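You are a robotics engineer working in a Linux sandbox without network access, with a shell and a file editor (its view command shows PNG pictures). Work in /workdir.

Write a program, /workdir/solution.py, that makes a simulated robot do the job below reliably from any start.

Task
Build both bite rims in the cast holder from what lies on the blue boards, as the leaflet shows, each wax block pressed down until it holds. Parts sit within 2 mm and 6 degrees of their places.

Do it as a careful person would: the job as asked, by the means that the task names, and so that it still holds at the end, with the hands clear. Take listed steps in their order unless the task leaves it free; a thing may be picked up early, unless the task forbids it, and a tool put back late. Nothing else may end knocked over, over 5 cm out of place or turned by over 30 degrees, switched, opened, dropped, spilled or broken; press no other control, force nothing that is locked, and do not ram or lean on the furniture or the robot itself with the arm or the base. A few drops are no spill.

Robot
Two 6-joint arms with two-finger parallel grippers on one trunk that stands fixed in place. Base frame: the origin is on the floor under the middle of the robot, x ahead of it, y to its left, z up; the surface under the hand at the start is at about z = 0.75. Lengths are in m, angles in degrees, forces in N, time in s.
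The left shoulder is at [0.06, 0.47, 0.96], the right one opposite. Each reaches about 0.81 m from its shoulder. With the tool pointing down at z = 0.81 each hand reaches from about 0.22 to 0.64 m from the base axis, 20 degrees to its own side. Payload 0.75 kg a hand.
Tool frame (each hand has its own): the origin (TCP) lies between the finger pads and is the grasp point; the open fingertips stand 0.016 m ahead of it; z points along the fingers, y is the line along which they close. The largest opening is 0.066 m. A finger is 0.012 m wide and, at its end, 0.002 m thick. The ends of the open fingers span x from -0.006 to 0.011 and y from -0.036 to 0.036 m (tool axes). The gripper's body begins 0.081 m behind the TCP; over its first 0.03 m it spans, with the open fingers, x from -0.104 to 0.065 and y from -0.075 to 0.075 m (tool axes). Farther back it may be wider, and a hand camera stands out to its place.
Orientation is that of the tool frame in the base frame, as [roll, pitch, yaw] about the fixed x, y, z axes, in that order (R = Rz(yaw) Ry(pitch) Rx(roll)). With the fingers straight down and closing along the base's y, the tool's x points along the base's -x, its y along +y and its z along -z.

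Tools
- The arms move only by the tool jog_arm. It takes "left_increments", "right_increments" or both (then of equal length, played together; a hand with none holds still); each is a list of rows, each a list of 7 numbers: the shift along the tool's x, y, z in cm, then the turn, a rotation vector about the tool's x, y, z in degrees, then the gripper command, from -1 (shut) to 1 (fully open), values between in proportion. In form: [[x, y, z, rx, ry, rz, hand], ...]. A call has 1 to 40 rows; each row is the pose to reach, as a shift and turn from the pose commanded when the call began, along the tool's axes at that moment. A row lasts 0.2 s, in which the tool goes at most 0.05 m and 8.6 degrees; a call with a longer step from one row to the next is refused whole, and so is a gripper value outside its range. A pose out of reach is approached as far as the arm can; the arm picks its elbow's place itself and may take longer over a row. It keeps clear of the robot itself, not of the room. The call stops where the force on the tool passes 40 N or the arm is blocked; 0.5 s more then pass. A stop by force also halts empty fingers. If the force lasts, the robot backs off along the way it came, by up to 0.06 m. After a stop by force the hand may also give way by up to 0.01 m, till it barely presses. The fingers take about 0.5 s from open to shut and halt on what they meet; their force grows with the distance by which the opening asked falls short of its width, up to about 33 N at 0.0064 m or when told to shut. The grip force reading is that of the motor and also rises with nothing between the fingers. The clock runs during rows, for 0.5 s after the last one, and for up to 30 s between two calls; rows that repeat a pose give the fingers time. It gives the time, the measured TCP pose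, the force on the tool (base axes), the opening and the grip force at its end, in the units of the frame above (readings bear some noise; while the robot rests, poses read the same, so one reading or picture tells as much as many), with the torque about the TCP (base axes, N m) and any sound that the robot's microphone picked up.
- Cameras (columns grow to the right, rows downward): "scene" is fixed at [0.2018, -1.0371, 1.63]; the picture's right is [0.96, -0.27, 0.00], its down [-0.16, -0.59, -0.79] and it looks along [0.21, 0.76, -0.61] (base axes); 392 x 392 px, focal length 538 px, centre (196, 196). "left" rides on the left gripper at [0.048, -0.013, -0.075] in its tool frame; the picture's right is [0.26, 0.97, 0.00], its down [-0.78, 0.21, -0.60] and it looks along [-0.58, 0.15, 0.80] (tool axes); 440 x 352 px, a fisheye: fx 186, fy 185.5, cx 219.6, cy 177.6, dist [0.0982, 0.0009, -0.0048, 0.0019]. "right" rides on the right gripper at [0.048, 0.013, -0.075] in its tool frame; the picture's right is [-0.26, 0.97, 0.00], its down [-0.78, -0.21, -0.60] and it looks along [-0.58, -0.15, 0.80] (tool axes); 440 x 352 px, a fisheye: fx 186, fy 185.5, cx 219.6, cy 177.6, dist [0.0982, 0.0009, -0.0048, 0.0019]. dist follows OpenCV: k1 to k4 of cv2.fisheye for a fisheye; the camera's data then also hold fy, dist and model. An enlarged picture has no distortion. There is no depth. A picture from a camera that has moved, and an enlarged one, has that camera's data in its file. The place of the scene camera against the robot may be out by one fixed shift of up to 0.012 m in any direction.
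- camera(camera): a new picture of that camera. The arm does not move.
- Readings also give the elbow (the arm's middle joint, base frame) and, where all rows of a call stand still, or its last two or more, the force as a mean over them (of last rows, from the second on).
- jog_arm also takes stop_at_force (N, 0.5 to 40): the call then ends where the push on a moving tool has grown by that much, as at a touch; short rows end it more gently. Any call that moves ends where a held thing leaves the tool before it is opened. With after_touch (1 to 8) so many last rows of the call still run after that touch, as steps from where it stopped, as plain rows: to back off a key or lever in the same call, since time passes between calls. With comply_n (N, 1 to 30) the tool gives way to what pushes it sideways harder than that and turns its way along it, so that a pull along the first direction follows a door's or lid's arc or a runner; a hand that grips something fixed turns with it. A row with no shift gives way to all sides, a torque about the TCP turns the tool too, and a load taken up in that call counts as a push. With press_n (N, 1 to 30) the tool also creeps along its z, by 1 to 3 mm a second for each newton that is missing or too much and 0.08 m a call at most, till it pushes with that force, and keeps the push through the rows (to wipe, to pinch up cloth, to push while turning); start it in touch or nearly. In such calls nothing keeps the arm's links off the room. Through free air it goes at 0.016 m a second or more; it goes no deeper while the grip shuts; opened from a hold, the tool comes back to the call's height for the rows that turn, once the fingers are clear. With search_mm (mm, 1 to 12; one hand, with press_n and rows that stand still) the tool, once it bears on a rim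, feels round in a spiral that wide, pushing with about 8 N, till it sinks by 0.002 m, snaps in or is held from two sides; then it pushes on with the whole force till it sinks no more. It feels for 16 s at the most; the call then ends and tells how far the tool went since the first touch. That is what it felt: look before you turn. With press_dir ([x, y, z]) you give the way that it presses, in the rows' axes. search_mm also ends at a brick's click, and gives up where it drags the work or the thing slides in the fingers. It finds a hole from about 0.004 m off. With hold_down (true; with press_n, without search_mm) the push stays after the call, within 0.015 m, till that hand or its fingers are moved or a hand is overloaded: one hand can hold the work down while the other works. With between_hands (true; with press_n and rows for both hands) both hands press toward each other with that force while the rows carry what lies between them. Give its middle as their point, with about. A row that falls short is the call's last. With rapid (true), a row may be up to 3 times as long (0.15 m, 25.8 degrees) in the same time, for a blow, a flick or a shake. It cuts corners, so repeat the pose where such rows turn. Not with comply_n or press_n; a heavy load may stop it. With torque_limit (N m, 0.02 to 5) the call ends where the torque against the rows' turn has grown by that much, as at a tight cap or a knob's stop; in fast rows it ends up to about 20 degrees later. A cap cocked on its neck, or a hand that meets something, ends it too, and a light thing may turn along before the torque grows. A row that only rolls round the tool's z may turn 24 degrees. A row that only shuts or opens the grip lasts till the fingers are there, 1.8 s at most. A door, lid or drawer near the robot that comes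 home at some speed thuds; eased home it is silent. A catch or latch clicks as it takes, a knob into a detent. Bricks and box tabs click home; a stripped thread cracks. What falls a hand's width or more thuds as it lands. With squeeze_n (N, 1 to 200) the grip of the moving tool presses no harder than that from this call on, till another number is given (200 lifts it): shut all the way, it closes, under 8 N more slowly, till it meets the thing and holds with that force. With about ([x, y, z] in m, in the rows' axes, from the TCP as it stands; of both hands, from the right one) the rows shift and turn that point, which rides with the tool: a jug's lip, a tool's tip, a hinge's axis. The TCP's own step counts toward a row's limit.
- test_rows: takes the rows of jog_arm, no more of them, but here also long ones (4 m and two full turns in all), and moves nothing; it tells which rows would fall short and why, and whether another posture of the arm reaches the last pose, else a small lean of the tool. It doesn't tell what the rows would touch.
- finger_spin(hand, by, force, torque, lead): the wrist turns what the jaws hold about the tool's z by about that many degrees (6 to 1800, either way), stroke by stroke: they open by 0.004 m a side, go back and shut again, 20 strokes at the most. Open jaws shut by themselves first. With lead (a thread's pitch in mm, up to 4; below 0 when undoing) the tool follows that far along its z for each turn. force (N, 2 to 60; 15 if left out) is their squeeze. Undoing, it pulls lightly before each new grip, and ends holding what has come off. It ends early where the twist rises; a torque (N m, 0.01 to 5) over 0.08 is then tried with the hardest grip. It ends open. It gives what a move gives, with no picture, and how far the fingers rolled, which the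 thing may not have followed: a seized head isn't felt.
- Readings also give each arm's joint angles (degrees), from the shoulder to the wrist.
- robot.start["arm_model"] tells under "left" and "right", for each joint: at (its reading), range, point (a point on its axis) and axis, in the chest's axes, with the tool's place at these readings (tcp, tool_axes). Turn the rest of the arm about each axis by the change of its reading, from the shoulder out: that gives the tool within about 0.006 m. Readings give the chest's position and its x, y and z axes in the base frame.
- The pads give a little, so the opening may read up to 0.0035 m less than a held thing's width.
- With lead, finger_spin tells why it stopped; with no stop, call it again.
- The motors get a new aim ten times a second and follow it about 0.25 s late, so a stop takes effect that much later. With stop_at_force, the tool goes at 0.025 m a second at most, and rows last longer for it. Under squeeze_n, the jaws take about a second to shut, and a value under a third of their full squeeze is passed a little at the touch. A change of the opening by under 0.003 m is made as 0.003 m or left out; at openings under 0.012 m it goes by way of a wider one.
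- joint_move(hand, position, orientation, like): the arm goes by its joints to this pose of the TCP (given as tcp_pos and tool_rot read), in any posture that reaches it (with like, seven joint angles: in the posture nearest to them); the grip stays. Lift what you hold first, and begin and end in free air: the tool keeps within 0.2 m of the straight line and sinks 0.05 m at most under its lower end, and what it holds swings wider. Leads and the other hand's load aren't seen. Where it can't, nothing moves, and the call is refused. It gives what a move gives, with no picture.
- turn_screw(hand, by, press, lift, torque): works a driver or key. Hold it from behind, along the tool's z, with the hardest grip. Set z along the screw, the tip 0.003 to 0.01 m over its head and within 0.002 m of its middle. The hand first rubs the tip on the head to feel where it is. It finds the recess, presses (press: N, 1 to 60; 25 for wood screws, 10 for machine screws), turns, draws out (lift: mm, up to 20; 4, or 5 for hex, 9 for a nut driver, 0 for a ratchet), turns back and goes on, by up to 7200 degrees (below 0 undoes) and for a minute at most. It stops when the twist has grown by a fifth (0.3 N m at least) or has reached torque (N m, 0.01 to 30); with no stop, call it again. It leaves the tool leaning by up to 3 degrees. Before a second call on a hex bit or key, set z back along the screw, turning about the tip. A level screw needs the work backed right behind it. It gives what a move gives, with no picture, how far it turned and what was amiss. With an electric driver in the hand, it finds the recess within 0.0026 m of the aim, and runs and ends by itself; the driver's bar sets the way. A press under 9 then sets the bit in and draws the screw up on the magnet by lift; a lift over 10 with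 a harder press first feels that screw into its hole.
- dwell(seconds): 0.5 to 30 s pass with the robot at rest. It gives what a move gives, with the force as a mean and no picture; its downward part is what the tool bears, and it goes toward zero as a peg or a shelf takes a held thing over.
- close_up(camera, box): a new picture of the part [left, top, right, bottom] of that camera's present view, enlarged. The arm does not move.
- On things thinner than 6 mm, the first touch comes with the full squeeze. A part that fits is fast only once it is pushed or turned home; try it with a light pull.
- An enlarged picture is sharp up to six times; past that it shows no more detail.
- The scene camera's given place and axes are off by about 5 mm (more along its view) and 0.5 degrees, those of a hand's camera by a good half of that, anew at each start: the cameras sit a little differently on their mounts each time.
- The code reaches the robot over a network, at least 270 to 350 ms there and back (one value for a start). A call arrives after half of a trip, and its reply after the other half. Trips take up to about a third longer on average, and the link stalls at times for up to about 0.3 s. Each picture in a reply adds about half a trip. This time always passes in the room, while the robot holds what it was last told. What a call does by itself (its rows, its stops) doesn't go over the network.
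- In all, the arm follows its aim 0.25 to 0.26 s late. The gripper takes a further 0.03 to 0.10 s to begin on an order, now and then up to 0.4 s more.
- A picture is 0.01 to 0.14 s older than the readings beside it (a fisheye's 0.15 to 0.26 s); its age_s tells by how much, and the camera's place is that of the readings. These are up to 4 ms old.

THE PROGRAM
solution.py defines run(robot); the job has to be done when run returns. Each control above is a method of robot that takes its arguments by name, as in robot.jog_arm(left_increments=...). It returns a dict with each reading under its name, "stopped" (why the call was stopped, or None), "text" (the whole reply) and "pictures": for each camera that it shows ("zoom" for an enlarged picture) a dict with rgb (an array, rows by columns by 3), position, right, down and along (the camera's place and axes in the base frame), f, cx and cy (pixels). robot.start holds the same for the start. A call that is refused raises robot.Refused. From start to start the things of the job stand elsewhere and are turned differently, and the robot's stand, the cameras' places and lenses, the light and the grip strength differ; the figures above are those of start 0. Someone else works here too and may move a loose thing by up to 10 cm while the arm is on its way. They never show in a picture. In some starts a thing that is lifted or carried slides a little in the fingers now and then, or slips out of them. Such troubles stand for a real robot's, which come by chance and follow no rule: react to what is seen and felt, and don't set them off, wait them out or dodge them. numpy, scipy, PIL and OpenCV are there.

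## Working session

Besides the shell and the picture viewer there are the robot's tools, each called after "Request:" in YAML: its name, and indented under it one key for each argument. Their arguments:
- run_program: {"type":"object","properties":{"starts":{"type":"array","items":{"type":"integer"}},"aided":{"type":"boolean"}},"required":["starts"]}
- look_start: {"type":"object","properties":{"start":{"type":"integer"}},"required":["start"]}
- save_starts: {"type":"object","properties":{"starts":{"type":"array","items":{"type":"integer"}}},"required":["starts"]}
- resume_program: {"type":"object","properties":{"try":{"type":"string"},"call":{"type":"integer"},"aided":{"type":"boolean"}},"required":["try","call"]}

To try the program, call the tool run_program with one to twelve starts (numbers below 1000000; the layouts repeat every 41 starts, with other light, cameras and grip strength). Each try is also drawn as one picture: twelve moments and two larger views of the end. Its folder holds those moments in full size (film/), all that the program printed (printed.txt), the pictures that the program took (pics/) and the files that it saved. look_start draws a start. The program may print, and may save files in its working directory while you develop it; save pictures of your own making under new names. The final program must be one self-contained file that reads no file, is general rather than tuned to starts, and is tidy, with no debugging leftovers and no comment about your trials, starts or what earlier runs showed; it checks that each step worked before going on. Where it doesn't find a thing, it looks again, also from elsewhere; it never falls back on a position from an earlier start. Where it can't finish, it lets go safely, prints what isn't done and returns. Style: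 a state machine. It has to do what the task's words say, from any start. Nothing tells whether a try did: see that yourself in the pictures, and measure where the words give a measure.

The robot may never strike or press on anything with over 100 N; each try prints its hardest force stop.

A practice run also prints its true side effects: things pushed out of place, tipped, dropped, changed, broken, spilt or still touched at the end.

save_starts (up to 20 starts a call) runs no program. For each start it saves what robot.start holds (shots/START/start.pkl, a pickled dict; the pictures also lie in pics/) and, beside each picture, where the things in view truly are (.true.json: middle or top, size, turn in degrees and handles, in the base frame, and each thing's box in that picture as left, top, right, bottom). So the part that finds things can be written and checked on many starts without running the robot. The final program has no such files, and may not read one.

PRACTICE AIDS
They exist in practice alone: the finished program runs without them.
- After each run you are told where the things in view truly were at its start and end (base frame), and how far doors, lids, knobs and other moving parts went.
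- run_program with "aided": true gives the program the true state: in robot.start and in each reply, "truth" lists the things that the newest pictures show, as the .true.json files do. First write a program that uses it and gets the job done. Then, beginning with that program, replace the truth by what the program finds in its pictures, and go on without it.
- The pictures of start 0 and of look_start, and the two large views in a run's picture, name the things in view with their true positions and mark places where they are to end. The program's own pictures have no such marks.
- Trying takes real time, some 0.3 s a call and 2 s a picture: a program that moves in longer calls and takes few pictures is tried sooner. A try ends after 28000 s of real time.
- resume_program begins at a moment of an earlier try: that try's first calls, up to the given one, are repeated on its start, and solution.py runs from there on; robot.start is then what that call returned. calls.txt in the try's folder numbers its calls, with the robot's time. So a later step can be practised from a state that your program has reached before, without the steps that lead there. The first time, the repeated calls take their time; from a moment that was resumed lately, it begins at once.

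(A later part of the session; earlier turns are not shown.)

```bash
cd /workdir; cat src/0_head* src/a_geometry* src/b_mesh* src/c_parts*
```

```text
import collections
import contextlib
import functools
import itertools
import math
from dataclasses import dataclass, field

import cv2
import numpy as np
from scipy.optimize import least_squares

# ------------------------------------------------------------------ geometry

MM = 1e-3
UP = np.array([0.0, 0.0, 1.0])


def rot(axis, degrees):
    """Rotation about x (0), y (1) or z (2)."""
    c, s = math.cos(math.radians(degrees)), math.sin(math.radians(degrees))
    return np.array(([[1, 0, 0], [0, c, -s], [0, s, c]],
                     [[c, 0, s], [0, 1, 0], [-s, 0, c]],
                     [[c, -s, 0], [s, c, 0], [0, 0, 1]])[axis], float)


def pose(position=(0, 0, 0), rotation=None):
    T = np.eye(4)
    T[:3, 3] = position
    if rotation is not None:
        T[:3, :3] = rotation
    return T


def inv(T):
    return pose(-T[:3, :3].T @ T[:3, 3], T[:3, :3].T)


def apply(T, points):
    return np.asarray(points) @ T[:3, :3].T + T[:3, 3]


def apply_all(poses, points):
    return np.swapaxes(poses[..., :3, :3] @ np.transpose(points) + poses[..., :3, 3:], -1, -2)


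def twist(T):
    """Shift and rotation vector (radians) of a pose."""
    return np.r_[T[:3, 3], cv2.Rodrigues(np.ascontiguousarray(T[:3, :3]))[0].ravel()]


def untwist(v):
    return pose(v[:3], cv2.Rodrigues(np.array(v[3:6], float))[0])


def shifted(T, shift):
    return pose(T[:3, 3] + shift, T[:3, :3])


def unit(v):
    return v / np.maximum(np.linalg.norm(v, axis=-1, keepdims=True), 1e-12)


def yaw_of(T):
    return math.degrees(math.atan2(T[1, 0] - T[0, 1], T[0, 0] + T[1, 1]))


def tilt_of(T):
    return math.degrees(math.acos(np.clip(T[2, 2], -1, 1)))


def toppled(T):
    return tilt_of(T) > 50


def angle_of(T):
    return math.degrees(math.acos(np.clip((np.trace(T[:3, :3]) - 1) / 2, -1, 1)))


def spread(shift_mm, turn_degrees):
    """Standard deviations of a pose, as a twist."""
    return np.r_[np.ones(3) * shift_mm * MM, np.radians(np.ones(3) * turn_degrees)]


def within(shift_mm, turn_degrees):
    """The covariance of a pose with these standard deviations."""
    return np.diag(spread(shift_mm, turn_degrees) ** 2)


def adjoint(T):
    R, (x, y, z) = T[:3, :3], T[:3, 3]
    return np.block([[R, np.array([[0, -z, y], [z, 0, -x], [-y, x, 0]]) @ R], [np.zeros((3, 3)), R]])


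def gap_between(A, B, point):
    """How far a point moves (mm) and how its frame turns (degrees) from pose A to pose B, in the room's axes."""
    return np.r_[(apply(B, point) - apply(A, point)) / MM, np.degrees(twist(B @ inv(A))[3:])]

# ------------------------------------------------------------------ meshes

class Shape:
    """Triangles that can hide things, and points on the edges that a camera can see."""

    SPACING = 2 * MM
    MARGINS = np.array([0, 2, 5])

    def __init__(self):
        self.triangles = np.zeros((0, 3, 3))
        self.ends = np.zeros((0, 2, 3))
        self.sides = np.zeros((0, 2, 3))
        self.sharp = np.zeros(0, bool)
        self.paint = np.zeros(0, "U8")

    def loft(self, sections, paint, crease=35, ring=False, smooth=False):
        """Adds the solid through these sections (mm). A smooth one has creases only at its ends."""
        sections = np.asarray(sections, float) * MM
        n, k = sections.shape[:2]
        quads = [(i * k + j, i * k + (j + 1) % k, (i + 1) % n * k + (j + 1) % k, (i + 1) % n * k + j)
                 for i in range(n if ring else n - 1) for j in range(k)]
        for j in range(0 if ring else (k - 1) // 2):
            cap = (j, k - 1 - j, k - 2 - j, j + 1)
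            quads += [cap, tuple((n - 1) * k + c for c in cap[::-1])]
        faces = np.array([t for a, b, c, d in quads for t in ((a, b, c), (a, c, d)) if len(set(t)) == 3])
        points = sections.reshape(-1, 3)
        if np.linalg.det(points[faces]).sum() < 0:
            faces = faces[:, ::-1]
        corners = points[faces]
        normals = unit(np.cross(corners[:, 1] - corners[:, 0], corners[:, 2] - corners[:, 0]))
        self.triangles = np.r_[self.triangles, corners]
        if paint:
            owner = {(f[i], f[(i + 1) % 3]): m for m, f in enumerate(faces) for i in range(3)}
            drawn = sorted({tuple(sorted((q[i - 1], q[i]))) for q in quads for i in range(4) if q[i - 1] != q[i]})
            edges = np.array([(a, b, owner[a, b], owner[b, a]) for a, b in drawn])
            sides = normals[edges[:, 2:]]
            sharp = (sides[:, 0] * sides[:, 1]).sum(1) < math.cos(math.radians(crease))
            if smooth:
                sharp &= edges[:, 0] // k == edges[:, 1] // k
            self.add_edges(points[edges[:, :2]], sides, sharp, paint)
        return self

    def disc(self, x, y, z, radius, paint):
        """Adds a painted dot (mm); its rim counts as an outline seen from above."""
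        a = np.linspace(0, 2 * np.pi, 25)
        rim = np.c_[x + radius * np.cos(a), y + radius * np.sin(a), z + 0 * a] * MM
        self.add_edges(np.stack([rim[:-1], rim[1:]], 1), np.tile([UP, -UP], (24, 1, 1)), np.zeros(24, bool), paint)
        return self

    def include(self, other, T):
        self.triangles = np.r_[self.triangles, apply(T, other.triangles)]
        self.add_edges(apply(T, other.ends), other.sides @ T[:3, :3].T, other.sharp, other.paint)

    def add_edges(self, ends, sides, sharp, paint):
        self.ends, self.sides = np.r_[self.ends, ends], np.r_[self.sides, sides]
        self.sharp, self.paint = np.r_[self.sharp, sharp], np.r_[self.paint, np.broadcast_to(paint, len(sharp))]

    def done(self, straight=False):
        """Completes the shape. A straight one looks the same from both ends, and easily rolls on its side."""
        self.straight = straight
        run = self.ends[:, 1] - self.ends[:, 0]
        length = np.linalg.norm(run, axis=1)
        count = np.ceil(length / self.SPACING).astype(int)
        self.edge = np.repeat(np.arange(len(count)), count)
        self.share = np.concatenate([(np.arange(c) + 0.5) / c for c in count])
        self.points = self.ends[self.edge, 0] + run[self.edge] * self.share[:, None]
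        self.steps = (run / count[:, None])[self.edge]
        self.corners = np.unique(self.triangles.reshape(-1, 3).round(6), axis=0)
        self.low, self.high = self.corners.min(0), self.corners.max(0)
        self.middle = (self.low + self.high) / 2
        return self

    def rolled(self, T, degrees):
        return T @ pose(self.middle, rot(1, degrees)) @ pose(-self.middle)

    def stood(self, R, spot):
        """The pose with this rotation in which the shape touches the ground with its middle over a spot."""
        return pose(spot - ((self.corners - self.middle) @ R[2]).min() * UP, R) @ pose(-self.middle)

    def laid(self, T, height):
        """The nearest pose in which the shape lies flat at this height."""
        axis = abs(T[2, :3]).argmax()
        top = T[:3, axis] * np.sign(T[2, axis])
        righting = untwist(np.r_[0, 0, 0, unit(np.cross(top, UP)) * math.acos(min(top[2], 1))])
        return self.stood((righting @ T)[:3, :3], np.r_[apply(T, self.middle)[:2], height])

    def relief(self):
        """The shape's height over a millimetre grid: as it is, and widened by each of the margins."""
        origin = self.low[:2] - 8 * MM
        columns, rows = np.round((self.high - self.low)[:2] / MM).astype(int) + 17
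        cells = origin + np.dstack(np.meshgrid(np.arange(columns), np.arange(rows))) * MM
        heights = np.full((rows, columns), -1, np.float32)
        for a, b, c in self.triangles:
            if np.cross(b - a, c - a)[2] > 1e-9:
                u, v = np.moveaxis((cells - a[:2]) @ np.linalg.inv([(b - a)[:2], (c - a)[:2]]), -1, 0)
                z = np.where((u >= 0) & (v >= 0) & (u + v <= 1), a[2] + u * (b - a)[2] + v * (c - a)[2], -1)
                heights = np.maximum(heights, z.astype(np.float32))
        discs = [cv2.getStructuringElement(cv2.MORPH_ELLIPSE, (2 * margin + 1,) * 2) for margin in self.MARGINS]
        return origin, np.dstack([cv2.dilate(heights, disc) for disc in discs])

    def touches(self, points):
        """For each set of points in the shape's frame, and each margin: whether any point comes that near."""
        origin, heights = self.relief
        cell = np.clip(np.round((points[..., :2] - origin) / MM).astype(int), 0, np.array(heights.shape[1::-1]) - 1)
        return (points[..., 2:] < heights[cell[..., 1], cell[..., 0]] + 0.5 * MM * self.MARGINS).any(-2)


# ------------------------------------------------------------------ the things of the job
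# Sizes are in mm. In each thing's own frame z is up from its underside and the arch's front lies toward -y.

LEG, ARCH_DEPTH, ARCH_ORIGIN, LEG_END = 19.4, 20.6, 0.5, 26
POCKET, POCKET_FLOOR, PLATE_LIFT, PLATE_HEIGHT = 45, 12, 15.4, 9.6
WHOLE_ARCH = np.linspace(0, 180, 19)


def mirrored(half):
    half = np.array(half, float)
    return np.r_[half, half[::-1] * [-1, 1]]


def level(outline, z):
    return np.c_[outline, np.full(len(outline), z)]


def inset(outline, by):
    run = unit(np.roll(outline, -1, 0) - outline)
    out = np.c_[run[:, 1], -run[:, 0]] * np.sign(cv2.contourArea(outline.astype(np.float32), True))
    before = np.roll(out, 1, 0)
    return outline - by * (out + before) / (1 + (out * before).sum(1, keepdims=True))


def on_arch(angle):
    """A point of the arch's centre line and the outward direction there."""
    c, s = math.cos(math.radians(angle)), math.sin(math.radians(angle))
    return np.array([LEG * c, ARCH_ORIGIN - ARCH_DEPTH * s]), unit(np.array([ARCH_DEPTH * c, -LEG * s]))


def swept(profile, angles, legs=True):
    """Sections of a profile (outward, up) along the arch, and along the legs that join it."""
    stations = [on_arch(angle) for angle in angles]
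    if legs and angles[0] == 0:
        stations.insert(0, (np.array([LEG, LEG_END]), stations[0][1]))
    if legs and angles[-1] == 180:
        stations.append((np.array([-LEG, LEG_END]), stations[-1][1]))
    return np.array([[(*(centre + out * r), z) for r, z in profile] for centre, out in stations])


def holder_shape():
    turn = np.radians(np.linspace(0, 90, 5))
    corner = np.c_[79.6 + 7.7 * np.cos(turn), 34.7 + 7.7 * np.sin(turn)]
    plate = mirrored(np.r_[corner[::-1], corner * [1, -1]])
    shape = Shape().loft([level(plate, 0), level(plate, POCKET_FLOOR - 0.2)], "metal", crease=40)
    wall = mirrored([(26.7, 33), (33, 26.7), (33, 0.6), (28.6, -15.8), (18.3, -27.2), (6.9, -31.8)])
    for x, paint in ((-POCKET, "mint"), (POCKET, "yellow")):
        rim = wall + [x, 0]
        shape.loft([level(rim, 11.8), level(rim, 16), level(inset(rim, 2.6), 16), level(inset(rim, 2.9), 11.8)],
                   "black", crease=180, ring=True)
        shape.disc(x, 3.1, 11.8, 11, paint).disc(x - 16, -36.9, 11.8, 3.8, paint)
    return shape.done()


def cast_shape(paint, teeth):
    base = mirrored([(25, 29), (29, 25), (29, 0.8), (25, -14), (16, -24), (6.1, -28)])
    shape = Shape().loft([level(inset(base, 0.6), 0), level(base, 0.6), level(base, 13)], paint, crease=50)
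    shape.loft(swept(mirrored([(8.7, 10), (3.7, 21.5), (2.5, 22.6)]), WHOLE_ARCH), paint, smooth=True)
    if teeth:
        shape.loft(swept(mirrored([(3.5, 20), (4, 28), (1.5, 32)]), np.linspace(43, 137, 7)), None)
    return shape.done()


def baseplate_shape(paint, palate):
    outside = mirrored([(8.6, 0), (6.6, PLATE_HEIGHT - 1), (5.7, PLATE_HEIGHT)])
    channel = np.r_[outside, mirrored([(6.8, 0), (4.9, PLATE_HEIGHT - 2)])[::-1]]
    shape = Shape()
    if palate:
        edge = swept([(-7.6, 0)], WHOLE_ARCH[::3])[:, 0, :2]
        shape.loft(swept(channel, WHOLE_ARCH), paint, smooth=True).loft([level(edge, 0.6), level(edge, 1.5)], paint)
    else:
        shape.loft(swept(channel, np.linspace(0, 44, 5)), paint, smooth=True)
        shape.loft(swept(channel, np.linspace(136, 180, 5)), paint, smooth=True)
        shape.loft(swept([(-7, 0), (-4.8, 5.9), (-8.2, 5.9), (-9.6, 0)], np.linspace(44, 136, 9)), paint, smooth=True)
    return shape.done()


def curved_shape():
    profile = mirrored([(4.15, 0), (5.03, 1.5), (5.03, 11.1), (4.28, 12)])
    return Shape().loft(swept(profile, WHOLE_ARCH, legs=False), "red", crease=45).done()


def bar_shape(paint, length):
    outline = mirrored([(5.05, length / 2), (5.05, -length / 2)])
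    face = inset(outline, 0.8)
    sections = [level(face, 0), level(outline, 0.8), level(outline, 11.2), level(face, 12)]
    return Shape().loft(sections, paint, crease=40).done(straight=True)


@functools.lru_cache(maxsize=None)
def fingers_shape(opening):
    """Both fingers in the tool's frame, this many mm apart."""
    shape, turn = Shape(), np.radians(np.arange(0, 360, 30))
    for side in (1, -1):
        tip = [(-1.5, 0.2, 16.3), (8.2, 0.2, 16.3), (8.2, 1.5, 16.3), (-1.5, 1.5, 16.3)]
        root = [(-27.7, 7.3, -58), (23.7, 7.3, -58), (23.7, 32.1, -58), (-27.7, 22, -58)]
        knuckle = [np.c_[22.3 + 5.6 * np.sin(turn), y + 0 * turn, -49.5 + 5.6 * np.cos(turn)] for y in (7.3, 25.1)]
        for sections, paint in (([tip, root], "black"), (knuckle, None)):
            shape.loft((np.array(sections) + [0, opening / 2, 0]) * [1, side, 1], paint, crease=180)
    return shape.done()


HOLDER = holder_shape()
```

```bash
cd /workdir; cat src/d_picture* src/e_fit* src/f_arm*
```

```text
# ------------------------------------------------------------------ pictures

# Each paint's hue (degrees), its least and greatest saturation, and how far it may stray from those.
PAINTS = {"red": (1, 0.48, 0.8, 0.09), "pink": (350, 0.24, 0.48, 0.08), "magenta": (323, 0.24, 0.65, 0.1),
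          "brown": (22, 0.4, 0.75, 0.07), "yellow": (44, 0.24, 0.58, 0.07), "mint": (154, 0.24, 0.4, 0.08),
          "blue": (213, 0.38, 0.6, 0.1), "bench": (150, 0.04, 0.08, 0.07), "metal": (220, 0, 0.04, 0.1),
          "black": (0, 0, 0, 0.45)}


def ramp(value, start, end):
    return np.clip((value - start) / (end - start), 0, 1)


def likeness(colours, paint):
    """How well colours suit a paint, from 0 to 1. Overexposure bleaches a paint and shifts its hue."""
    hue, least, greatest, stray = PAINTS[paint]
    hsv = cv2.cvtColor(np.float32(colours / 255).reshape(-1, 1, 3), cv2.COLOR_RGB2HSV).reshape(colours.shape)
    chroma, value = hsv[..., 1] * np.exp(1j * np.radians(hsv[..., 0] - hue)), hsv[..., 2]
    glare = ramp(value, 0.88, 1)
    off = abs(chroma - np.clip(chroma.real, least * (1 - 0.75 * glare), greatest))
    lit = {"black": ramp(value, 0.42, 0.25), "metal": ramp(value, 0.2, 0.4),
           "bench": ramp(value, 0.1, 0.18) * (1 - glare)}.get(paint, ramp(value, 0.08, 0.2))
    return lit / (1 + (off / stray) ** 4)


def white_balance(shot):
    """Gains that make the fingers in a hand's picture as black as they are."""
    colours = shot["rgb"][130:300].reshape(-1, 3) + 1.0
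    dark = colours[abs(colours.mean(1) - 45) < 25]
    return np.array([1.03, 1, 0.99]) / np.median(dark / dark[:, 1:2], axis=0)


class Picture:
    """A camera picture, plain or fisheye, with its colours balanced by `gain`, taken from the pose `T`."""

    def __init__(self, shot, gain=1.0, T=None):
        rgb = shot["rgb"].astype(np.float32)
        rgb *= 1 + (gain - 1) * ramp(rgb.max(2, keepdims=True), 255, 220)
        self.rgb = cv2.GaussianBlur(rgb, (0, 0), 0.7)
        self.f, self.centre = shot["f"], np.array([shot["cx"], shot["cy"]]) - 0.5
        self.focal = np.array([shot["f"], shot.get("fy", shot["f"])])
        self.dist = shot.get("dist") if shot.get("model") == "fisheye" else None
        self.T = T

    def project(self, points):
        """Pixels of points given in the camera's frame."""
        side, depth = points[..., :2], points[..., 2:]
        if self.dist is None:
            return self.centre + self.focal * side / np.maximum(depth, 1e-4)
        angle = np.arctan2(np.linalg.norm(side, axis=-1, keepdims=True), depth)
        return self.centre + self.focal * unit(side) * angle * np.polyval([*self.dist[::-1], 1], angle ** 2)

    def shows(self, points, border=3):
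        pixels = self.project(points)
        inside = ((pixels > border) & (pixels < np.array(self.rgb.shape[1::-1]) - 1 - border)).all(-1)
        return inside & (unit(points)[..., 2] > 0.47)

    def sample(self, grid):
        """Colours at a grid of points."""
        return cv2.remap(self.rgb, self.project(grid).astype(np.float32), None, cv2.INTER_LINEAR,
                         borderMode=cv2.BORDER_REPLICATE)


# ------------------------------------------------------------------ fitting shapes to edges

@dataclass(eq=False)
class Body:
    """A shape and its pose in the camera's frame. A fixed one only hides others.

    A fit tells the length of edge in view, the share of it that was found, and a merit that also counts how closely."""
    shape: Shape
    T: np.ndarray
    fixed: bool = False
    seen: float = 0.0
    score: float = 0.0
    merit: float = 0.0


@dataclass
class Link:
    """Expects `body` at `offset` in the frame of `anchor` (None: the camera), with the covariance `doubt`."""
    anchor: Body
    body: Body
    offset: np.ndarray
    doubt: np.ndarray


def hidden(points, triangles, margin=0.5 * MM):
    """Which points (camera frame) lie behind one of the triangles."""
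    a, b, c = triangles.astype(np.float32).transpose(1, 0, 2)
    normal = np.cross(b - a, c - a)
    reach = (normal * a).sum(1)
    front = reach < 0
    a, b, c, normal, reach = a[front], b[front], c[front], normal[front], reach[front]
    near = (points - margin * unit(points)).astype(np.float32)
    behind = near @ normal.T < reach
    for p, q in ((a, b), (b, c), (c, a)):
        behind &= near @ np.cross(p, q).T <= 0
    return behind.any(1)


class Outline:
    """The visible edge points of a body, each with the line across the edge along which to search."""

    def __init__(self, body, triangles, pictures):
        shape, T = body.shape, body.T
        facing = np.einsum("nij,nj->ni", shape.sides, inv(T)[:3, 3] - shape.ends[:, 0]) > 0
        contour = facing[:, 0] != facing[:, 1]
        index = np.flatnonzero((contour | (shape.sharp & facing.all(1)))[shape.edge])
        points = apply(T, shape.points[index])
        across = np.cross(unit(points), shape.steps[index] @ T[:3, :3].T)
        length = np.linalg.norm(across, axis=1)
        across = unit(across) * np.where(facing[shape.edge[index], 0], 1, -1)[:, None]
        source = np.full(len(index), -1)
        for n, picture in sorted(enumerate(pictures), key=lambda item: item[1].f):
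            source[picture.shows(points)] = n
        keep = (source >= 0) & (length > 0.2 * MM)
        keep[keep] = ~hidden(points[keep] + 0.15 * MM * across[keep], triangles)
        self.body, self.index, self.source = body, index[keep], source[keep]
        self.points, self.across, self.length = points[keep], across[keep], length[keep]
        edge = shape.edge[self.index]
        self.contour, self.paint = contour[edge], shape.paint[edge]
        self.foot = self.contour & ((shape.sides[edge] @ (pictures[0].T @ T)[2, :3]).min(1) < -0.6)

    def scan(self, pictures, reach):
        """Rates every place on the search lines as the edge: a step in colour, with the body's paint inside.

        The paint counts less at a body's foot, where a glossy flank mirrors the ground."""
        self.pixel = np.linalg.norm(self.points, axis=1) / np.array([p.f for p in pictures])[self.source]
        step = np.maximum(0.7 * self.pixel, reach / 24)
        half = min(int(reach / step.min()), 24) + 5
        self.offsets = step[:, None] * np.arange(-half, half + 1)
        lines = self.points[:, None] + self.offsets[..., None] * self.across[:, None]
        colours = np.zeros(lines.shape, np.float32)
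        for n, picture in enumerate(pictures):
            if (self.source == n).any():
                colours[self.source == n] = picture.sample(lines[self.source == n])
        own = np.zeros(self.offsets.shape, np.float32)
        for paint in set(self.paint):
            own[self.paint == paint] = likeness(colours[self.paint == paint], paint)
        light = np.log(colours + 20)
        change = np.roll(light, -1, 1) - np.roll(light, 1, 1)
        grey = change.mean(2, keepdims=True)
        slope = np.sqrt(grey[..., 0] ** 2 + 3 * ((change - grey) ** 2).sum(2))
        before, after = np.roll(slope, 1, 1), np.roll(slope, -1, 1)
        peak = (slope >= before) & (slope > after)
        self.offsets += peak * step[:, None] * 0.5 * (after - before) / np.maximum(2 * slope - before - after, 1e-6)
        inside = np.maximum(np.roll(own, 2, 1), np.roll(own, 3, 1))
        outside = np.minimum(np.roll(own, -2, 1), np.roll(own, -3, 1))
        inside = np.maximum(inside, 0.4 * self.foot[:, None])
        fits = inside * np.where(self.contour[:, None], 1 - 0.75 * outside, 0.6 * outside)
        self.rating = peak * slope ** 2 / (slope ** 2 + 0.12 ** 2) * (0.02 + fits)
        self.rating[:, :3] = self.rating[:, -3:] = 0

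    def misses(self, width):
        """How far each point is from its likeliest edge now, how sure that edge is, and its variance."""
        now = apply(self.body.T, self.body.shape.points[self.index])
        gap = self.offsets - ((now - self.points) * self.across).sum(1, keepdims=True)
        odds = self.rating * np.exp(-0.5 * (gap / np.hypot(width, 0.6 * self.pixel[:, None])) ** 2)
        total = odds.sum(1) + 1e-9
        miss = (odds * gap).sum(1) / total
        variance = (odds * (gap - miss[:, None]) ** 2).sum(1) / total
        return miss, total / (total + 0.15), variance + (0.15 * MM) ** 2 + (0.4 * self.pixel) ** 2 + (width / 4) ** 2

    def equations(self, width):
        miss, sure, variance = self.misses(width)
        across = self.across @ self.body.T[:3, :3]
        slopes = np.c_[across, np.cross(self.body.shape.points[self.index], across)]
        return slopes, miss, sure / variance * self.length / (6 * MM)


def fit(pictures, bodies, links, widths=(2, 1, 0.5, 0.3)):
    """Moves the free bodies until their edges lie on those in the pictures, searching ever nearer (mm)."""
    free = [body for body in bodies if not body.fixed]
    slot = {body: slice(6 * n, 6 * n + 6) for n, body in enumerate(free)}
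    for width in np.array(widths) * MM:
        triangles = np.concatenate([apply(body.T, body.shape.triangles) for body in bodies])
        outlines = [Outline(body, triangles, pictures) for body in free]
        outlines = [outline for outline in outlines if len(outline.index) > 3]
        for outline in outlines:
            outline.scan(pictures, 2.5 * width)
        for _ in range(4):
            H, g = np.diag(np.tile(spread(100, 90) ** -2, len(free))), np.zeros(6 * len(free))
            for outline in outlines:
                slopes, miss, weight = outline.equations(width)
                H[slot[outline.body], slot[outline.body]] += slopes.T * weight @ slopes
                g[slot[outline.body]] += slopes.T @ (weight * miss)
            for link in links:
                between = link.body.T if link.anchor is None else inv(link.anchor.T) @ link.body.T
                slopes = np.zeros((6, len(g)))
                if link.body in slot:
                    slopes[:, slot[link.body]] = np.eye(6)
                if link.anchor in slot:
                    slopes[:, slot[link.anchor]] = -adjoint(inv(between))
                weighted = np.linalg.solve(link.doubt, slopes).T
                H += weighted @ slopes
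                g -= weighted @ twist(inv(link.offset) @ between)
            change = np.linalg.solve(H, g)
            for body in free:
                body.T = body.T @ untwist(change[slot[body]])
    for outline in outlines:
        body, weight = outline.body, outline.length * np.where(outline.contour & ~outline.foot, 1, 0.5)
        miss, sure, _ = outline.misses(0.3 * MM)
        body.seen, body.score = weight.sum(), np.average(sure, weights=weight)
        body.merit = body.score - 0.5 * math.sqrt(np.average(miss ** 2, weights=weight * sure)) / MM
    return outlines



# ------------------------------------------------------------------ arms

UPPER_ARM, FOREARM, HAND = np.array([0.05955, 0, 0.3]), 0.3, 0.19974
DOWN = rot(0, 180)
TIP = np.array([3.3, 0, 16.3]) * MM
WIDEST, FULL_SQUEEZE = 66 * MM, 200
BODY = np.array([(x, y, z) for z in (-0.081, -0.111)
                 for x, half in ((0.065, 0.03), (0.02, 0.075), (-0.03, 0.075), (-0.067, 0.04), (-0.104, 0.03))
                 for y in np.linspace(-half, half, 5 if z > -0.1 else 2)] + [(0, 0, -HAND)])
TABLE, BOARD = 0.75, 8 * MM
CRUISE, CARRY = TABLE + 0.095, TABLE + 0.065
SURELY_FREE = 0.61


class Setback(Exception):
    """A step did not work out as planned."""


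class Lost(Setback):
    """A part is not where it was expected."""


class Upset(Setback):
    """The holder, or something built on it, is no longer where it was."""


def fingertips(opening):
    return np.array([TIP + [0, side * opening / 2, 0] for side in (1, -1)])


def forward(q):
    """The tool's pose in the shoulder's frame."""
    R = rot(2, q[0]) @ rot(1, q[1])
    elbow = R @ UPPER_ARM
    R = R @ rot(1, q[2])
    wrist = elbow + FOREARM * R[:, 2]
    R = R @ rot(2, q[3]) @ rot(1, q[4]) @ rot(2, q[5])
    return pose(wrist + HAND * R[:, 2], R)


def inverse(T):
    """Joint angles for one or many tool poses in the shoulder's frame."""
    R = T[..., :3, :3]
    x, y, z = np.moveaxis(T[..., :3, 3] - HAND * R[..., 2], -1, 0)
    upper, crank = np.linalg.norm(UPPER_ARM), math.atan2(UPPER_ARM[0], UPPER_ARM[2])
    bend = np.arccos(np.clip((x * x + y * y + z * z - upper ** 2 - FOREARM ** 2) / (2 * upper * FOREARM), -1, 1))
    waist = np.arctan2(y, x)
    rise = np.arctan2(np.hypot(x, y), z) - np.arctan2(FOREARM * np.sin(bend), upper + FOREARM * np.cos(bend))
    along = np.stack([np.cos(waist) * np.sin(rise + bend), np.sin(waist) * np.sin(rise + bend),
                      np.cos(rise + bend)], -1)
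    side = np.stack([-np.sin(waist), np.cos(waist), 0 * waist], -1)
    M = np.stack([np.cross(side, along), side, along], -2) @ R
    return np.degrees(np.stack([waist, rise - crank, bend + crank, np.arctan2(M[..., 1, 2], M[..., 0, 2]),
                                np.arccos(np.clip(M[..., 2, 2], -1, 1)), np.arctan2(M[..., 2, 1], -M[..., 2, 0])], -1))


def strain(q):
    """How awkward one or many postures are; infinite beyond the limits."""
    low, high = np.array([-100, -70, 35, -125, 12, -168]), np.array([100, 65, 162, 125, 118, 168])
    easy_low, easy_high = np.array([-90, -55, 62, -100, 30, -138]), np.array([90, 55, 138, 100, 105, 138])
    cost = (((q - np.clip(q, easy_low, easy_high)) / 12) ** 2).sum(-1)
    return np.where(((q > low) & (q < high)).all(-1), cost, np.inf)


def steps_between(A, B, shift, turn):
    between = inv(A) @ B
    return max(math.ceil(np.linalg.norm(between[:3, 3]) / shift), math.ceil(angle_of(between) / turn), 1)


class Arm:
    """One arm with its hand and camera. Poses are true ones: the readings corrected by `errors`."""

    ERROR_SPREAD = np.r_[0.5, 0.5, 0.5, 2.5, 1.2, 3, spread([6, 6, 4], 0.5), spread(3.5, 0.25)]
    FRICTION = np.array([0.12, 0.95, 0.32, 0.16, 0.18, 0.1])
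    STIFFNESS = np.array([6.0, 4.6, 4.0, 1.2, 1.6, 0.5])
    SCATTER = np.array([0.55, 0.55, 0.55, 0.12, 0.12, 0.12])

    def __init__(self, robot, side):
        self.robot, self.side = robot, side
        self.sign = 1 if side == "left" else -1
        self.shoulder = pose(np.add(robot.start["arm_model"][side]["point"][1], robot.start["chest position"]))
        self.errors = np.zeros(18)
        self.friction = np.array([self.FRICTION, self.FRICTION])
        shot = robot.start["pictures"][side]
        self.gain, self.fisheye = white_balance(shot), Picture(shot)
        self.opening, self.aim, self.snapped = WIDEST, None, False
        self.read(robot.start)
        u, _, vt = np.linalg.svd(np.c_[shot["right"], shot["down"], shot["along"]])
        self.mount = inv(self.measured) @ pose(shot["position"], u @ vt)

    def read(self, reply):
        roll, pitch, yaw = reply[f"{self.side}_tool_rot"]
        self.measured = pose(reply[f"{self.side}_tcp_pos"], rot(2, yaw) @ rot(1, pitch) @ rot(0, roll))
        self.q = inverse(inv(self.shoulder) @ self.measured)
        self.width, self.reply = reply[f"{self.side}_grip_width"], reply
        self.snapped |= any(line.startswith("heard") and "snap" in line for line in reply["text"].splitlines())

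    # -- geometry

    def tool(self, q=None):
        return self.shoulder @ untwist(self.errors[6:12]) @ forward((self.q if q is None else q) + self.errors[:6])

    def lens(self):
        """The camera's pose in the tool's frame."""
        return self.mount @ untwist(self.errors[12:])

    def camera(self, q=None):
        return self.tool(q) @ self.lens()

    def joints(self, T):
        return inverse(inv(self.shoulder @ untwist(self.errors[6:12])) @ T) - self.errors[:6]

    def jacobian(self, point):
        """Shift of a point of the tool (mm) and its turn (degrees), for one degree of each joint."""
        T = self.tool()
        nudged = [self.tool(self.q + 0.01 * axis) for axis in np.eye(6)]
        return np.array([gap_between(T, U, point) for U in nudged]).T / 0.01

    def hull(self):
        return np.r_[BODY, fingertips(self.width)]

    def clearance(self, tools, opening):
        """How far the hand keeps from the robot's beam and from this arm's pedestal, at one or many tool poses."""
        balls = np.array([(*point, 0.013) for point in BODY] + [
            (0, side * (opening / 2 + out), z, radius)
            for side in (1, -1) for out, z, radius in ((0.002, 0, 0.03), (0.012, -0.03, 0.037))])
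        x, y, z = np.moveaxis(apply_all(tools, balls[:, :3]) - self.shoulder[:3, 3], -1, 0)
        blocks = (x - 0.105, z + 0.137), (np.hypot(x, y) - 0.091, z + 0.07)
        distances = [np.hypot(np.maximum(out, 0), np.maximum(up, 0)) for out, up in blocks]
        return (np.minimum(*distances) - balls[:, 3]).min(-1)

    def give(self, point):
        """How far the joints give way (degrees), and a point of the tool (mm), when it presses down with one newton."""
        rise = self.jacobian(point)[2]
        joints = MM * np.degrees(rise) / self.STIFFNESS
        return joints, rise @ joints

    def fingers(self):
        return Body(fingers_shape(round(self.width / MM)), inv(self.lens()), fixed=True)

    # -- moving

    def sync(self):
        """Makes the commanded pose a known one: the present."""
        reading, T = self.reply, self.measured
        self.read(self.robot.joint_move(hand=self.side, position=reading[f"{self.side}_tcp_pos"],
                                        orientation=reading[f"{self.side}_tool_rot"],
                                        like=reading[f"{self.side}_joint angles"]))
        self.aim = T

    @staticmethod
    def sag(q):
        """How far the commands must lie from a posture to bear the arm's weight there."""
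        T, lowered = forward(np.r_[0, q[1:]]), forward(np.r_[0, q[1:]] + [0, 0, 0, 0, 90, 0])
        roll = math.sin(math.radians(q[1] + q[2])) * math.sin(math.radians(q[3])) * math.sin(math.radians(q[4]))
        return np.array([0, -2.2 * T[0, 3], -0.48, 0.55 * roll, 0.4 * lowered[2, 2], 0])

    def play(self, commands, **options):
        """Sends joint commands as rows of tool poses."""
        poses, last = [], inverse(inv(self.shoulder) @ self.aim)
        for command in commands:
            count = steps_between(forward(last), forward(command), 0.04, 7.5)
            poses += [self.shoulder @ forward(q) for q in np.linspace(last, command, count + 1)[1:]]
            last = command
        grip = float(np.interp(self.opening / MM, [0, 26, 66], [-1, -0.2, 1]))
        for first in range(0, len(poses), 40):
            batch = poses[first:first + 40]
            rows = [(twist(inv(self.aim) @ T) / spread(10, 1)).tolist() + [grip] for T in batch]
            self.read(self.robot.jog_arm(**{f"{self.side}_increments": rows}, **options))
            trouble = self.reply["stopped"] or ("out of reach" in self.reply["text"] and "out of reach")
            self.aim = self.measured if trouble else batch[-1]
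            if trouble:
                raise Setback(f"the {self.side} arm was stopped: {trouble}")

    def follow(self, path, learn=False):
        """Follows joint postures, commanding each joint as far ahead as its friction holds it back."""
        commands, last = [], self.q
        for q in path:
            way = np.sign(q - last) * (abs(q - self.q) > 0.05)
            commands.append(q + self.sag(q) + way * np.where(way > 0, *self.friction))
            last = q
        self.play(commands + [commands[-1]] * 2 + [last + self.sag(last)])
        if learn:
            short = np.clip(way * (last - self.q), -0.3, 0.3)
            self.friction += 0.2 * short * [way > 0, way < 0]
            self.friction = np.clip(self.friction, 0.2 * self.FRICTION, 2.5 * self.FRICTION)

    def line(self, A, B, step):
        """Postures along the straight way between two tool poses."""
        turn = twist(inv(A) @ B) * [0, 0, 0, 1, 1, 1]
        return [self.joints(shifted(A @ untwist(share * turn), share * (B - A)[:3, 3]))
                for share in np.linspace(0, 1, steps_between(A, B, step, 5) + 1)[1:]]

    def slide(self, T):
        """Goes straight to a tool pose; downward the more slowly, the stiffer the arm is there."""
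        sinking = T[2, 3] < self.tool()[2, 3]
        self.follow(self.line(self.tool(), T, min(12 * self.give(TIP)[1], 10) * MM if sinking else 10 * MM))

    def travel(self, T, load=np.zeros((0, 3)), headroom=lambda points: CRUISE):
        """Goes up, across and down to a tool pose, no farther out than it starts or ends."""
        hull, start = np.r_[self.hull(), load], self.tool()
        outmost = max(apply(start, hull)[:, 0].max(), apply(T, hull)[:, 0].max(), SURELY_FREE)

        def clear(U):
            points = apply(U, hull)
            lift = (headroom(points) - points[:, 2]).max()
            return shifted(U, [min(outmost - points[:, 0].max(), 0), 0, max(lift, 0)])

        first, last = self.joints(clear(start)), self.joints(clear(T))
        count = max(math.ceil((abs(last - first) / [3, 3, 4, 6, 6, 7]).max()), 1)
        across = [self.joints(clear(self.tool(q))) for q in np.linspace(first, last, count + 1)[1:]]
        self.follow(self.line(start, clear(start), 0.015) + across + self.line(clear(T), T, 0.015))

    def correction(self, T, point, weights):
        """The joint change toward a tool pose that leaves the least error, given that each moved joint adds some."""
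        J, gap = self.jacobian(point), gap_between(self.tool(), T, point) * weights
        scatter = np.c_[np.linalg.solve(J, np.diag(self.SCATTER)), np.diag(0.04 + 0.1 * self.FRICTION)]
        options = []
        for moved in itertools.product((0, 1), repeat=6):
            used = J * weights[:, None] * moved
            change = np.linalg.solve(used.T @ used + 0.002 * np.eye(6), used.T @ gap)
            options.append((((gap - used @ change) ** 2).sum() + 0.6 * ((used @ scatter) ** 2).sum(), change))
        return min(options[1:], key=lambda option: option[0])[1]

    def settle(self, T, point=TIP, tolerance=0.7, tries=10):
        """Corrects until a point of the tool is within so many mm of where the tool pose puts it, if it can."""
        weights = np.array([1, 1, 0.5, 0.3, 0.3, 0.45])
        for attempt in range(tries + 1):
            error = np.linalg.norm(gap_between(self.tool(), T, point) * weights)
            if error < tolerance * (1 + attempt / tries) or attempt == tries:
                return error
            self.follow([self.q + self.correction(T, point, weights)], learn=True)

    def press(self, point, forces):
        """Pushes a point of the tool straight down, with one force (N) after another until a snap, then eases off."""
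        newton = -self.give(point)[0]
        rest, last = self.q + self.sag(self.q), 0
        lead = self.FRICTION * np.clip(50 * newton, -1, 1)
        for force in forces:
            if not self.snapped:
                self.play([rest + lead + push * newton for push in (*range(last + 4, force, 4), force, force, force)])
                last = force
        self.play([rest + last / 2 * newton] + [rest] * 2)

    def grip(self, opening, squeeze=FULL_SQUEEZE):
        self.opening = min(opening, WIDEST)
        self.play([self.q + self.sag(self.q)] * (4 if squeeze == FULL_SQUEEZE else 7), squeeze_n=squeeze)

    def park(self):
        self.travel(pose([0.3, self.sign * 0.47, 1.0], rot(2, 180) @ DOWN))

    # -- looking

    def picture(self):
        return Picture(self.robot.camera(camera=self.side)["pictures"][self.side], self.gain, self.camera())

    def close_up(self, points):
        """An enlarged picture of these points of the room."""
        pixels = self.fisheye.project(apply(inv(self.camera()), points))
        size = np.array(self.fisheye.rgb.shape[1::-1])
        half = np.clip(np.ptp(pixels, axis=0).max() / 2 + 14, 40, 120)
        middle = np.clip((pixels.min(0) + pixels.max(0)) / 2, half + size * 0.04, size * 0.96 - half)
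        box = [int(edge) for edge in (*(middle - half), *(middle + half))]
        return Picture(self.robot.close_up(camera=self.side, box=box)["pictures"]["zoom"], self.gain, self.camera())

    def view(self, target, outmost, distance, spin=0, sway=0):
        """A tool pose, no farther out than `outmost`, from which the camera sees the target past the fingers."""
        x, y, _ = target - self.shoulder[:3, 3]
        gaze = unit(np.array([-0.2, 0.05 * self.sign, 1]))
        options = []
        for lean in range(-20, 56, 5):
            R = rot(2, math.degrees(math.atan2(y, x)) + 180) @ rot(1, lean) @ rot(0, sway) @ DOWN @ rot(2, spin)
            T = pose(target - R @ (distance * gaze + self.lens()[:3, 3]), R)
            points = apply(T, self.hull())
            if points[:, 2].min() > TABLE + 0.08 and points[:, 0].max() < outmost and self.clearance(T, WIDEST) > 0.015:
                options.append((strain(self.joints(T)) + (lean / 20) ** 2, T))
        cost, T = min(options, key=lambda option: option[0], default=(np.inf, None))
        return T if np.isfinite(cost) else None
```

```bash
cd /workdir; cat src/g_find* src/h_calibrate* src/j_plan*
```

```text
# ------------------------------------------------------------------ finding things

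class PlanView:
    """A picture redrawn as seen from straight above, true to scale at the height of `centre`."""

    def __init__(self, picture, blinds, centre, half, pixel):
        ticks = np.arange(-round(half / pixel), round(half / pixel) + 1) * pixel
        self.grid = centre + np.dstack([*np.meshgrid(ticks, ticks), np.zeros((len(ticks),) * 2)])
        points = apply(inv(picture.T), self.grid)
        self.pixel, self.rgb = pixel, picture.sample(points)
        covered = hidden(points[::2, ::2].reshape(-1, 3), apply(blinds.T, blinds.shape.triangles))
        covered = cv2.resize(covered.reshape(points[::2, ::2].shape[:2]).astype(np.uint8), points.shape[:2])
        self.valid = picture.shows(points) & ~cv2.dilate(covered, np.ones((7, 7))).astype(bool)

    def stamp(self, polygons, half):
        """A mask that holds these polygons, given about its middle."""
        half = round(half / self.pixel)
        mask = np.zeros((2 * half + 1,) * 2, np.uint8)
        for polygon in np.round((polygons[..., :2] / self.pixel + half) * 16).astype(np.int32):
            cv2.fillConvexPoly(mask, polygon, 255, cv2.LINE_8, 4)
        return mask.astype(np.float32) / 255

    def best_matches(self, evidence, templates):
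        """For each template, its best rating and the place of that."""
        for template in templates:
            rating = cv2.filter2D(evidence * self.valid, -1, template, borderType=cv2.BORDER_CONSTANT)
            place = np.unravel_index(rating.argmax(), rating.shape)
            yield rating[place], self.grid[place]


def guess_holder(picture, blinds, centre):
    """Likely poses of the holder, from the two dark rims of its pockets."""
    top = 15 * MM
    view = PlanView(picture, blinds, np.r_[centre[:2], TABLE + top], 0.22, 2 * MM)
    light = np.log(view.rgb.mean(2) + 20)
    dark = np.minimum(cv2.morphologyEx(light, cv2.MORPH_BLACKHAT, np.ones((6, 6))), 0.6)
    rims = HOLDER.triangles[(HOLDER.triangles[:, :, 2] > top).all(1)]
    yaws = np.arange(0, 360, 5)
    masks = [view.stamp(rims @ rot(2, yaw).T, 0.1) for yaw in yaws]
    templates = [cv2.GaussianBlur(mask, (0, 0), 0.8) - cv2.GaussianBlur(mask, (0, 0), 4) for mask in masks]
    matches = list(view.best_matches(dark, templates))
    ratings = np.array([rating for rating, _ in matches])
    best = ratings.argmax()
    opposite = np.where(abs((yaws - yaws[best]) % 360 - 180) < 20, ratings, -np.inf).argmax()
    return [pose(matches[n][1] - top * UP, rot(2, yaws[n])) for n in (best, opposite)]


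def guess_part(shape, picture, blinds, centre, half):
    """Likely poses of a part, from the patches of its paint: a few turns for each patch."""
    paint, width = shape.paint[0], (shape.high - shape.low)[:2].mean()
    view = PlanView(picture, blinds, centre, half, 2 * MM)
    evidence = likeness(view.rgb, paint) * view.valid
    patch = (cv2.GaussianBlur(evidence, (0, 0), 0.35 * width / view.pixel)
             - cv2.GaussianBlur(evidence, (0, 0), 0.7 * width / view.pixel))
    peaks = (patch == cv2.dilate(patch, np.ones((9, 9)))) & (patch > 0.04)
    for spot in view.grid[peaks][np.argsort(-patch[peaks])[:3]]:
        near = PlanView(picture, blinds, spot, 0.8 * width + 12 * MM, width / 36)
        sight = (spot - picture.T[:3, 3]) / (spot - picture.T[:3, 3])[2]
        yaws = np.arange(0, 360, 10)
        templates = []
        for yaw in yaws:
            corners = (shape.triangles - shape.middle) @ rot(2, yaw).T
            mask = near.stamp(corners - corners[..., 2:] * sight, width + 6 * MM)
            templates.append((1.6 * mask - 0.6 * cv2.dilate(mask, np.ones((7, 7)))) / mask.sum())
        matches = list(near.best_matches(likeness(near.rgb, paint), templates))
        ratings = np.array([rating for rating, _ in matches])
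        tops = [n for n in np.argsort(-ratings) if ratings[n] >= max(ratings[n - 1], ratings[n - len(yaws) + 1])]
        if ratings.max() > 0.25:
            yield [pose(matches[n][1], rot(2, yaws[n])) @ pose(-shape.middle)
                   for n in tops[:5] if ratings[n] > 0.85 * ratings.max()]


def silhouette(picture, body):
    filled = np.zeros(picture.rgb.shape[:2], np.uint8)
    for corners in apply(body.T, body.shape.triangles):
        cv2.fillConvexPoly(filled, np.clip(picture.project(corners), -999, 999).round().astype(np.int32), 1)
    return filled


def coverage(picture, body, blinds):
    """How much of a body's outline is filled with its paint, and how much of a band just outside it."""
    inside, free = silhouette(picture, body), silhouette(picture, blinds) == 0
    band = np.ones((2 * round(2 * MM * picture.f / np.linalg.norm(body.T[:3, 3])) + 1,) * 2)
    ring = (cv2.dilate(inside, band) > cv2.dilate(inside, np.ones((3, 3)))) & free
    own = likeness(picture.rgb, body.shape.paint[0])
    inside = (inside > 0) & free
    return own[inside].sum() / (inside.sum() + 1), own[ring].sum() / (ring.sum() + 1)


ROUGH, FINE = (3, 2, 1.2, 0.6, 0.3), (1.5, 0.8, 0.4, 0.3)


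def best_fit(pictures, shape, guesses, blinds, doubt):
    """Fits a shape from each guess (room poses) and returns the body that suits the pictures best."""
    bodies = [Body(shape, inv(pictures[0].T) @ guess) for guess in guesses]
    for body in bodies:
        fit(pictures, [body, blinds], [Link(None, body, body.T, doubt)], ROUGH)
    return max(bodies, key=lambda body: body.score)


def sight_part(shape, arm, picture, centre, half):
    """Yields the rating and room pose of each likely part of this shape in an enlarged picture."""
    fingers = arm.fingers()
    for guesses in guess_part(shape, picture, fingers, centre, half):
        if shape.straight:
            guesses.append(shape.rolled(guesses[0], 90))
        body = best_fit([picture], shape, guesses, fingers, within([5, 5, 3], [8, 8, 10]))
        inside, ring = coverage(picture, body, fingers)
        T = picture.T @ body.T
        if picture.shows(apply(body.T, shape.corners)).all():
            yield body.score * (inside - 0.5 * ring), shape.rolled(T, -90) if shape.straight and toppled(T) else T


# ------------------------------------------------------------------ calibration

@dataclass
class Sighting:
    """Where an arm's camera saw the holder and the fingers, in its own frame."""
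    arm: Arm
    q: np.ndarray
    picture: Picture
    holder: np.ndarray
    fingers: np.ndarray = None


def sight_holder(arm, shape, centre, known=()):
    """Searches a new picture for the holder, which has this shape by now. Returns a sighting or None."""
    wide, fingers = arm.picture(), arm.fingers()
    guesses = guess_holder(wide, fingers, centre)
    pictures = [wide, arm.close_up(apply(guesses[0], HOLDER.corners))]
    body = best_fit(pictures, shape, [*guesses, *known], fingers, within(8, 4))
    return Sighting(arm, arm.q, wide, body.T) if body.score > 0.45 and body.seen > 0.3 else None


def calibrate(arms, sightings):
    """Sets the arms' errors so that all sightings agree. Returns the holder's pose and the misfit of each sighting."""
    def holder_at(x):
        return pose([x[0], x[1], TABLE], rot(2, x[2]))

    def misfits(x):
        for arm, errors in zip(arms, x[3:].reshape(2, -1)):
            arm.errors = errors * arm.ERROR_SPREAD
        return np.array([gap_between(holder_at(x), s.arm.camera(s.q) @ s.holder, HOLDER.middle)
                         for s in sightings]) / [0.3, 0.3, 0.4, 0.2, 0.2, 0.12]

    def residuals(x):
        rows = [misfits(x).ravel(), x[3:]]
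        for arm in arms:
            own = [s for s in sightings if s.arm is arm]
            rows.append(np.mean([(arm.tool(s.q) - arm.shoulder @ forward(s.q))[:3, 3] for s in own], 0) / (3 * MM))
            rows += [twist(arm.lens() @ s.fingers) / spread(0.3, 0.3) for s in own if s.fingers is not None]
        return np.concatenate(rows)

    seen = sightings[0].arm.camera(sightings[0].q) @ sightings[0].holder
    start = np.r_[seen[:2, 3], yaw_of(seen), np.concatenate([arm.errors / arm.ERROR_SPREAD for arm in arms])]
    x = least_squares(residuals, start, x_scale="jac", loss="soft_l1", f_scale=2.5, ftol=1e-4).x
    return holder_at(x), np.linalg.norm(misfits(x), axis=1)


def sight_fingers(sighting):
    body = Body(fingers_shape(66), inv(sighting.arm.lens()))
    fit([sighting.picture], [body], [Link(None, body, body.T, within(3, 0.25))], (4, 3, 2, 1, 0.5, 0.3))
    sighting.fingers = body.T if body.score > 0.5 else None


# ------------------------------------------------------------------ planning

@functools.lru_cache(maxsize=None)
def finger_points(opening):
    points = fingers_shape(opening).points
    return points[(points[:, 2] > 0) | (np.arange(len(points)) % 5 == 0)]


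class Route:
    """The costs of all ways to bring a part to its place: with one hold, or setting it down to take another."""

    STAGING_COST, SEAT_WEIGHT = 7, 1.5

    def __init__(self, arms, bench, part):
        self.bench, self.part = bench, part
        self.others = [thing for thing in bench.known() if thing is not part and thing not in bench.riders(part)]
        self.skyline = bench.floor.skyline(self.others)
        self.cluttered = (bench.floor.from_clutter < 0.045) & (self.skyline < TABLE + MM)
        self.grounds = np.dstack([bench.floor.heights, widened(bench.floor.heights, 2)])
        self.outmost = bench.outmost(part.middle())
        self.must_stage = part.askew and part.stagings < 5
        grips, stances = part.grips, [np.eye(3)]
        if toppled(part.T):
            grips, stances = grips + part.rolling_grips, stances + (ROLLED if part.shape.straight else OVERTURNED)
        self.holds = list(itertools.product(arms, grips))
        self.stages, crowding = self.find_stages(stances)
        mishaps = 3 * np.array([part.mishaps[hold] for hold in self.holds])
        at_stage = np.array([self.stage_costs(hold) for hold in self.holds]).T
        from_hold = at_seat = self.seat_costs(self.holds).min(0)
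        for _ in range(4):
            self.from_stage = (at_stage + from_hold + mishaps).min(1) + crowding + self.STAGING_COST + 2 * part.stagings
            by_stage = (at_stage + self.from_stage[:, None]).min(0, initial=np.inf)
            from_hold = np.minimum(at_seat, by_stage)
        self.from_hold = mishaps + (by_stage if self.must_stage else from_hold)

    def find_stages(self, stances):
        """Poses in which the part can be set down, the best of each district, and their cost for lack of room."""
        floor, shape, stages, costs = self.bench.floor, self.part.shape, [], []
        spots, gaps = floor.spots(), floor.depth(1 - floor.footprints(self.others))
        districts = spots[:, :2] // (0.04 * math.sqrt(len(stances))) @ [1000, 1]
        for stance, yaw in itertools.product(stances, range(0, 360, 30)):
            T = shape.stood(rot(2, yaw) @ stance, np.zeros(3))
            cells = floor.at(spots[:, None] + apply(T, shape.points[::len(shape.points) // 80]))
            room, gap = floor.room[cells].min(1), gaps[cells].min(1)
            cost = 3 * ramp(gap, 0.03, 0.008) + 3 * ramp(room, 0.014, 0.005)
            cost = cost + np.linalg.norm(spots - self.part.middle(), axis=1)
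            order = np.argsort(cost)
            order = order[((room > 5 * MM) & (gap > 6 * MM))[order]]
            best = order[np.unique(districts[order], return_index=True)[1]]
            stages += [shifted(T, spot) for spot in spots[best]]
            costs += list(cost[best])
        return np.reshape(stages, (-1, 4, 4)), np.array(costs)

    def posture_cost(self, hold, poses):
        """The cost of a hold at one or many poses of the part: for strain, lean, and room for the hand's body."""
        arm, grip = hold
        tools = poses @ grip.T
        lean = np.degrees(np.arctan2(-tools[..., 2, 0], -tools[..., 2, 2]))
        body = apply_all(tools, BODY)
        cells = self.bench.floor.at(body)
        room, clearance = (body[..., 2] - self.skyline[cells]).min(-1), arm.clearance(tools, grip.width + 14 * MM)
        cost = (strain(arm.joints(tools)) + strain(arm.joints(tools + pose(0.04 * UP) - np.eye(4)))) / 2
        cost = cost + grip.cost + ((lean + 6) / 22) ** 2
        cost = cost + 20 * ramp(room, 0.018, 0) ** 2 + 60 * ramp(clearance, 0.014, -0.01) ** 2
        cost = cost + 8 * (self.cluttered[cells] & (body[..., 2] < CRUISE)).any(-1)
        cost = cost + 40 * ramp(body[..., 0].max(-1), self.outmost - 0.01, self.outmost + 0.02)
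        possible = (arm.sign * tools[..., 1, 3] > -0.25) & (room > 0) & (clearance > -0.015) & (abs(lean) < 65)
        return np.where(possible, cost, np.inf)

    def stage_costs(self, hold):
        """The cost of a hold at each stage."""
        tips = apply_all(self.stages @ hold[1].T, fingertips(hold[1].width + 8 * MM))
        cramped = (tips[..., 2] < self.skyline[self.bench.floor.at(tips)]).any(-1)
        return self.posture_cost(hold, self.stages) + 5 * cramped

    def finger_cost(self, grip, T, play):
        """The cost of how near the fingers, opened by `play`, come to the bench and to other things."""
        points = apply(T @ grip.T, finger_points(round(min(grip.width + play, WIDEST) / MM)))
        underside = apply(T, self.part.shape.corners)[:, 2].min()
        ground = min((TABLE, TABLE + BOARD), key=lambda level: abs(level - underside))
        above = (points[:, 2:] - self.grounds[self.bench.floor.at(points)]).min(0)
        return ramp(above + np.clip(ground - underside, -4 * MM, 4 * MM), 1.2 * MM, -2.5 * MM) @ [25, 10] + sum(
            other.shape.touches(apply(inv(other.T), points)) @ [25, 2, 0.5]
            for other in self.others if np.linalg.norm((other.T - T)[:3, 3]) < 0.17)

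    def costs(self, holds, T, play):
        """The whole cost of each hold with the part at T."""
        costs = np.array([self.posture_cost(hold, T) for hold in holds])
        for n in np.flatnonzero(np.isfinite(costs)):
            costs[n] += self.finger_cost(holds[n][1], T, play)
        return costs

    def seat_costs(self, holds):
        """The cost of seating the part with each hold, for each of the poses that its place allows."""
        goals = self.part.twins(self.bench.place_of(self.part))
        return self.SEAT_WEIGHT * np.array([self.costs(holds, T, 7 * MM) for T in goals])

    def best_hold(self, present, loyalty):
        """The arm and grip with which to pick the part up; the present ones are kept if they are nearly as good."""
        costs = self.costs(self.holds, self.part.T, 12 * MM) + self.from_hold
        costs -= [loyalty * (hold == present) for hold in self.holds]
        if not np.isfinite(costs.min()):
            raise Setback(f"no hand can bring the {self.part.name} to its place")
        return self.holds[costs.argmin()]

    def best_stage(self, hold, forced):
        """Where to set the held part down, or None if it is best seated as it is held."""
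        costs = np.r_[np.inf if forced or self.must_stage else self.seat_costs([hold]).min(),
                      self.stage_costs(hold) + np.minimum(self.from_stage, 500)]
        if not np.isfinite(costs.min()):
            return self.part.shape.laid(self.part.T, self.bench.floor.under(self.part.middle()))
        return [None, *self.stages][costs.argmin()]
```

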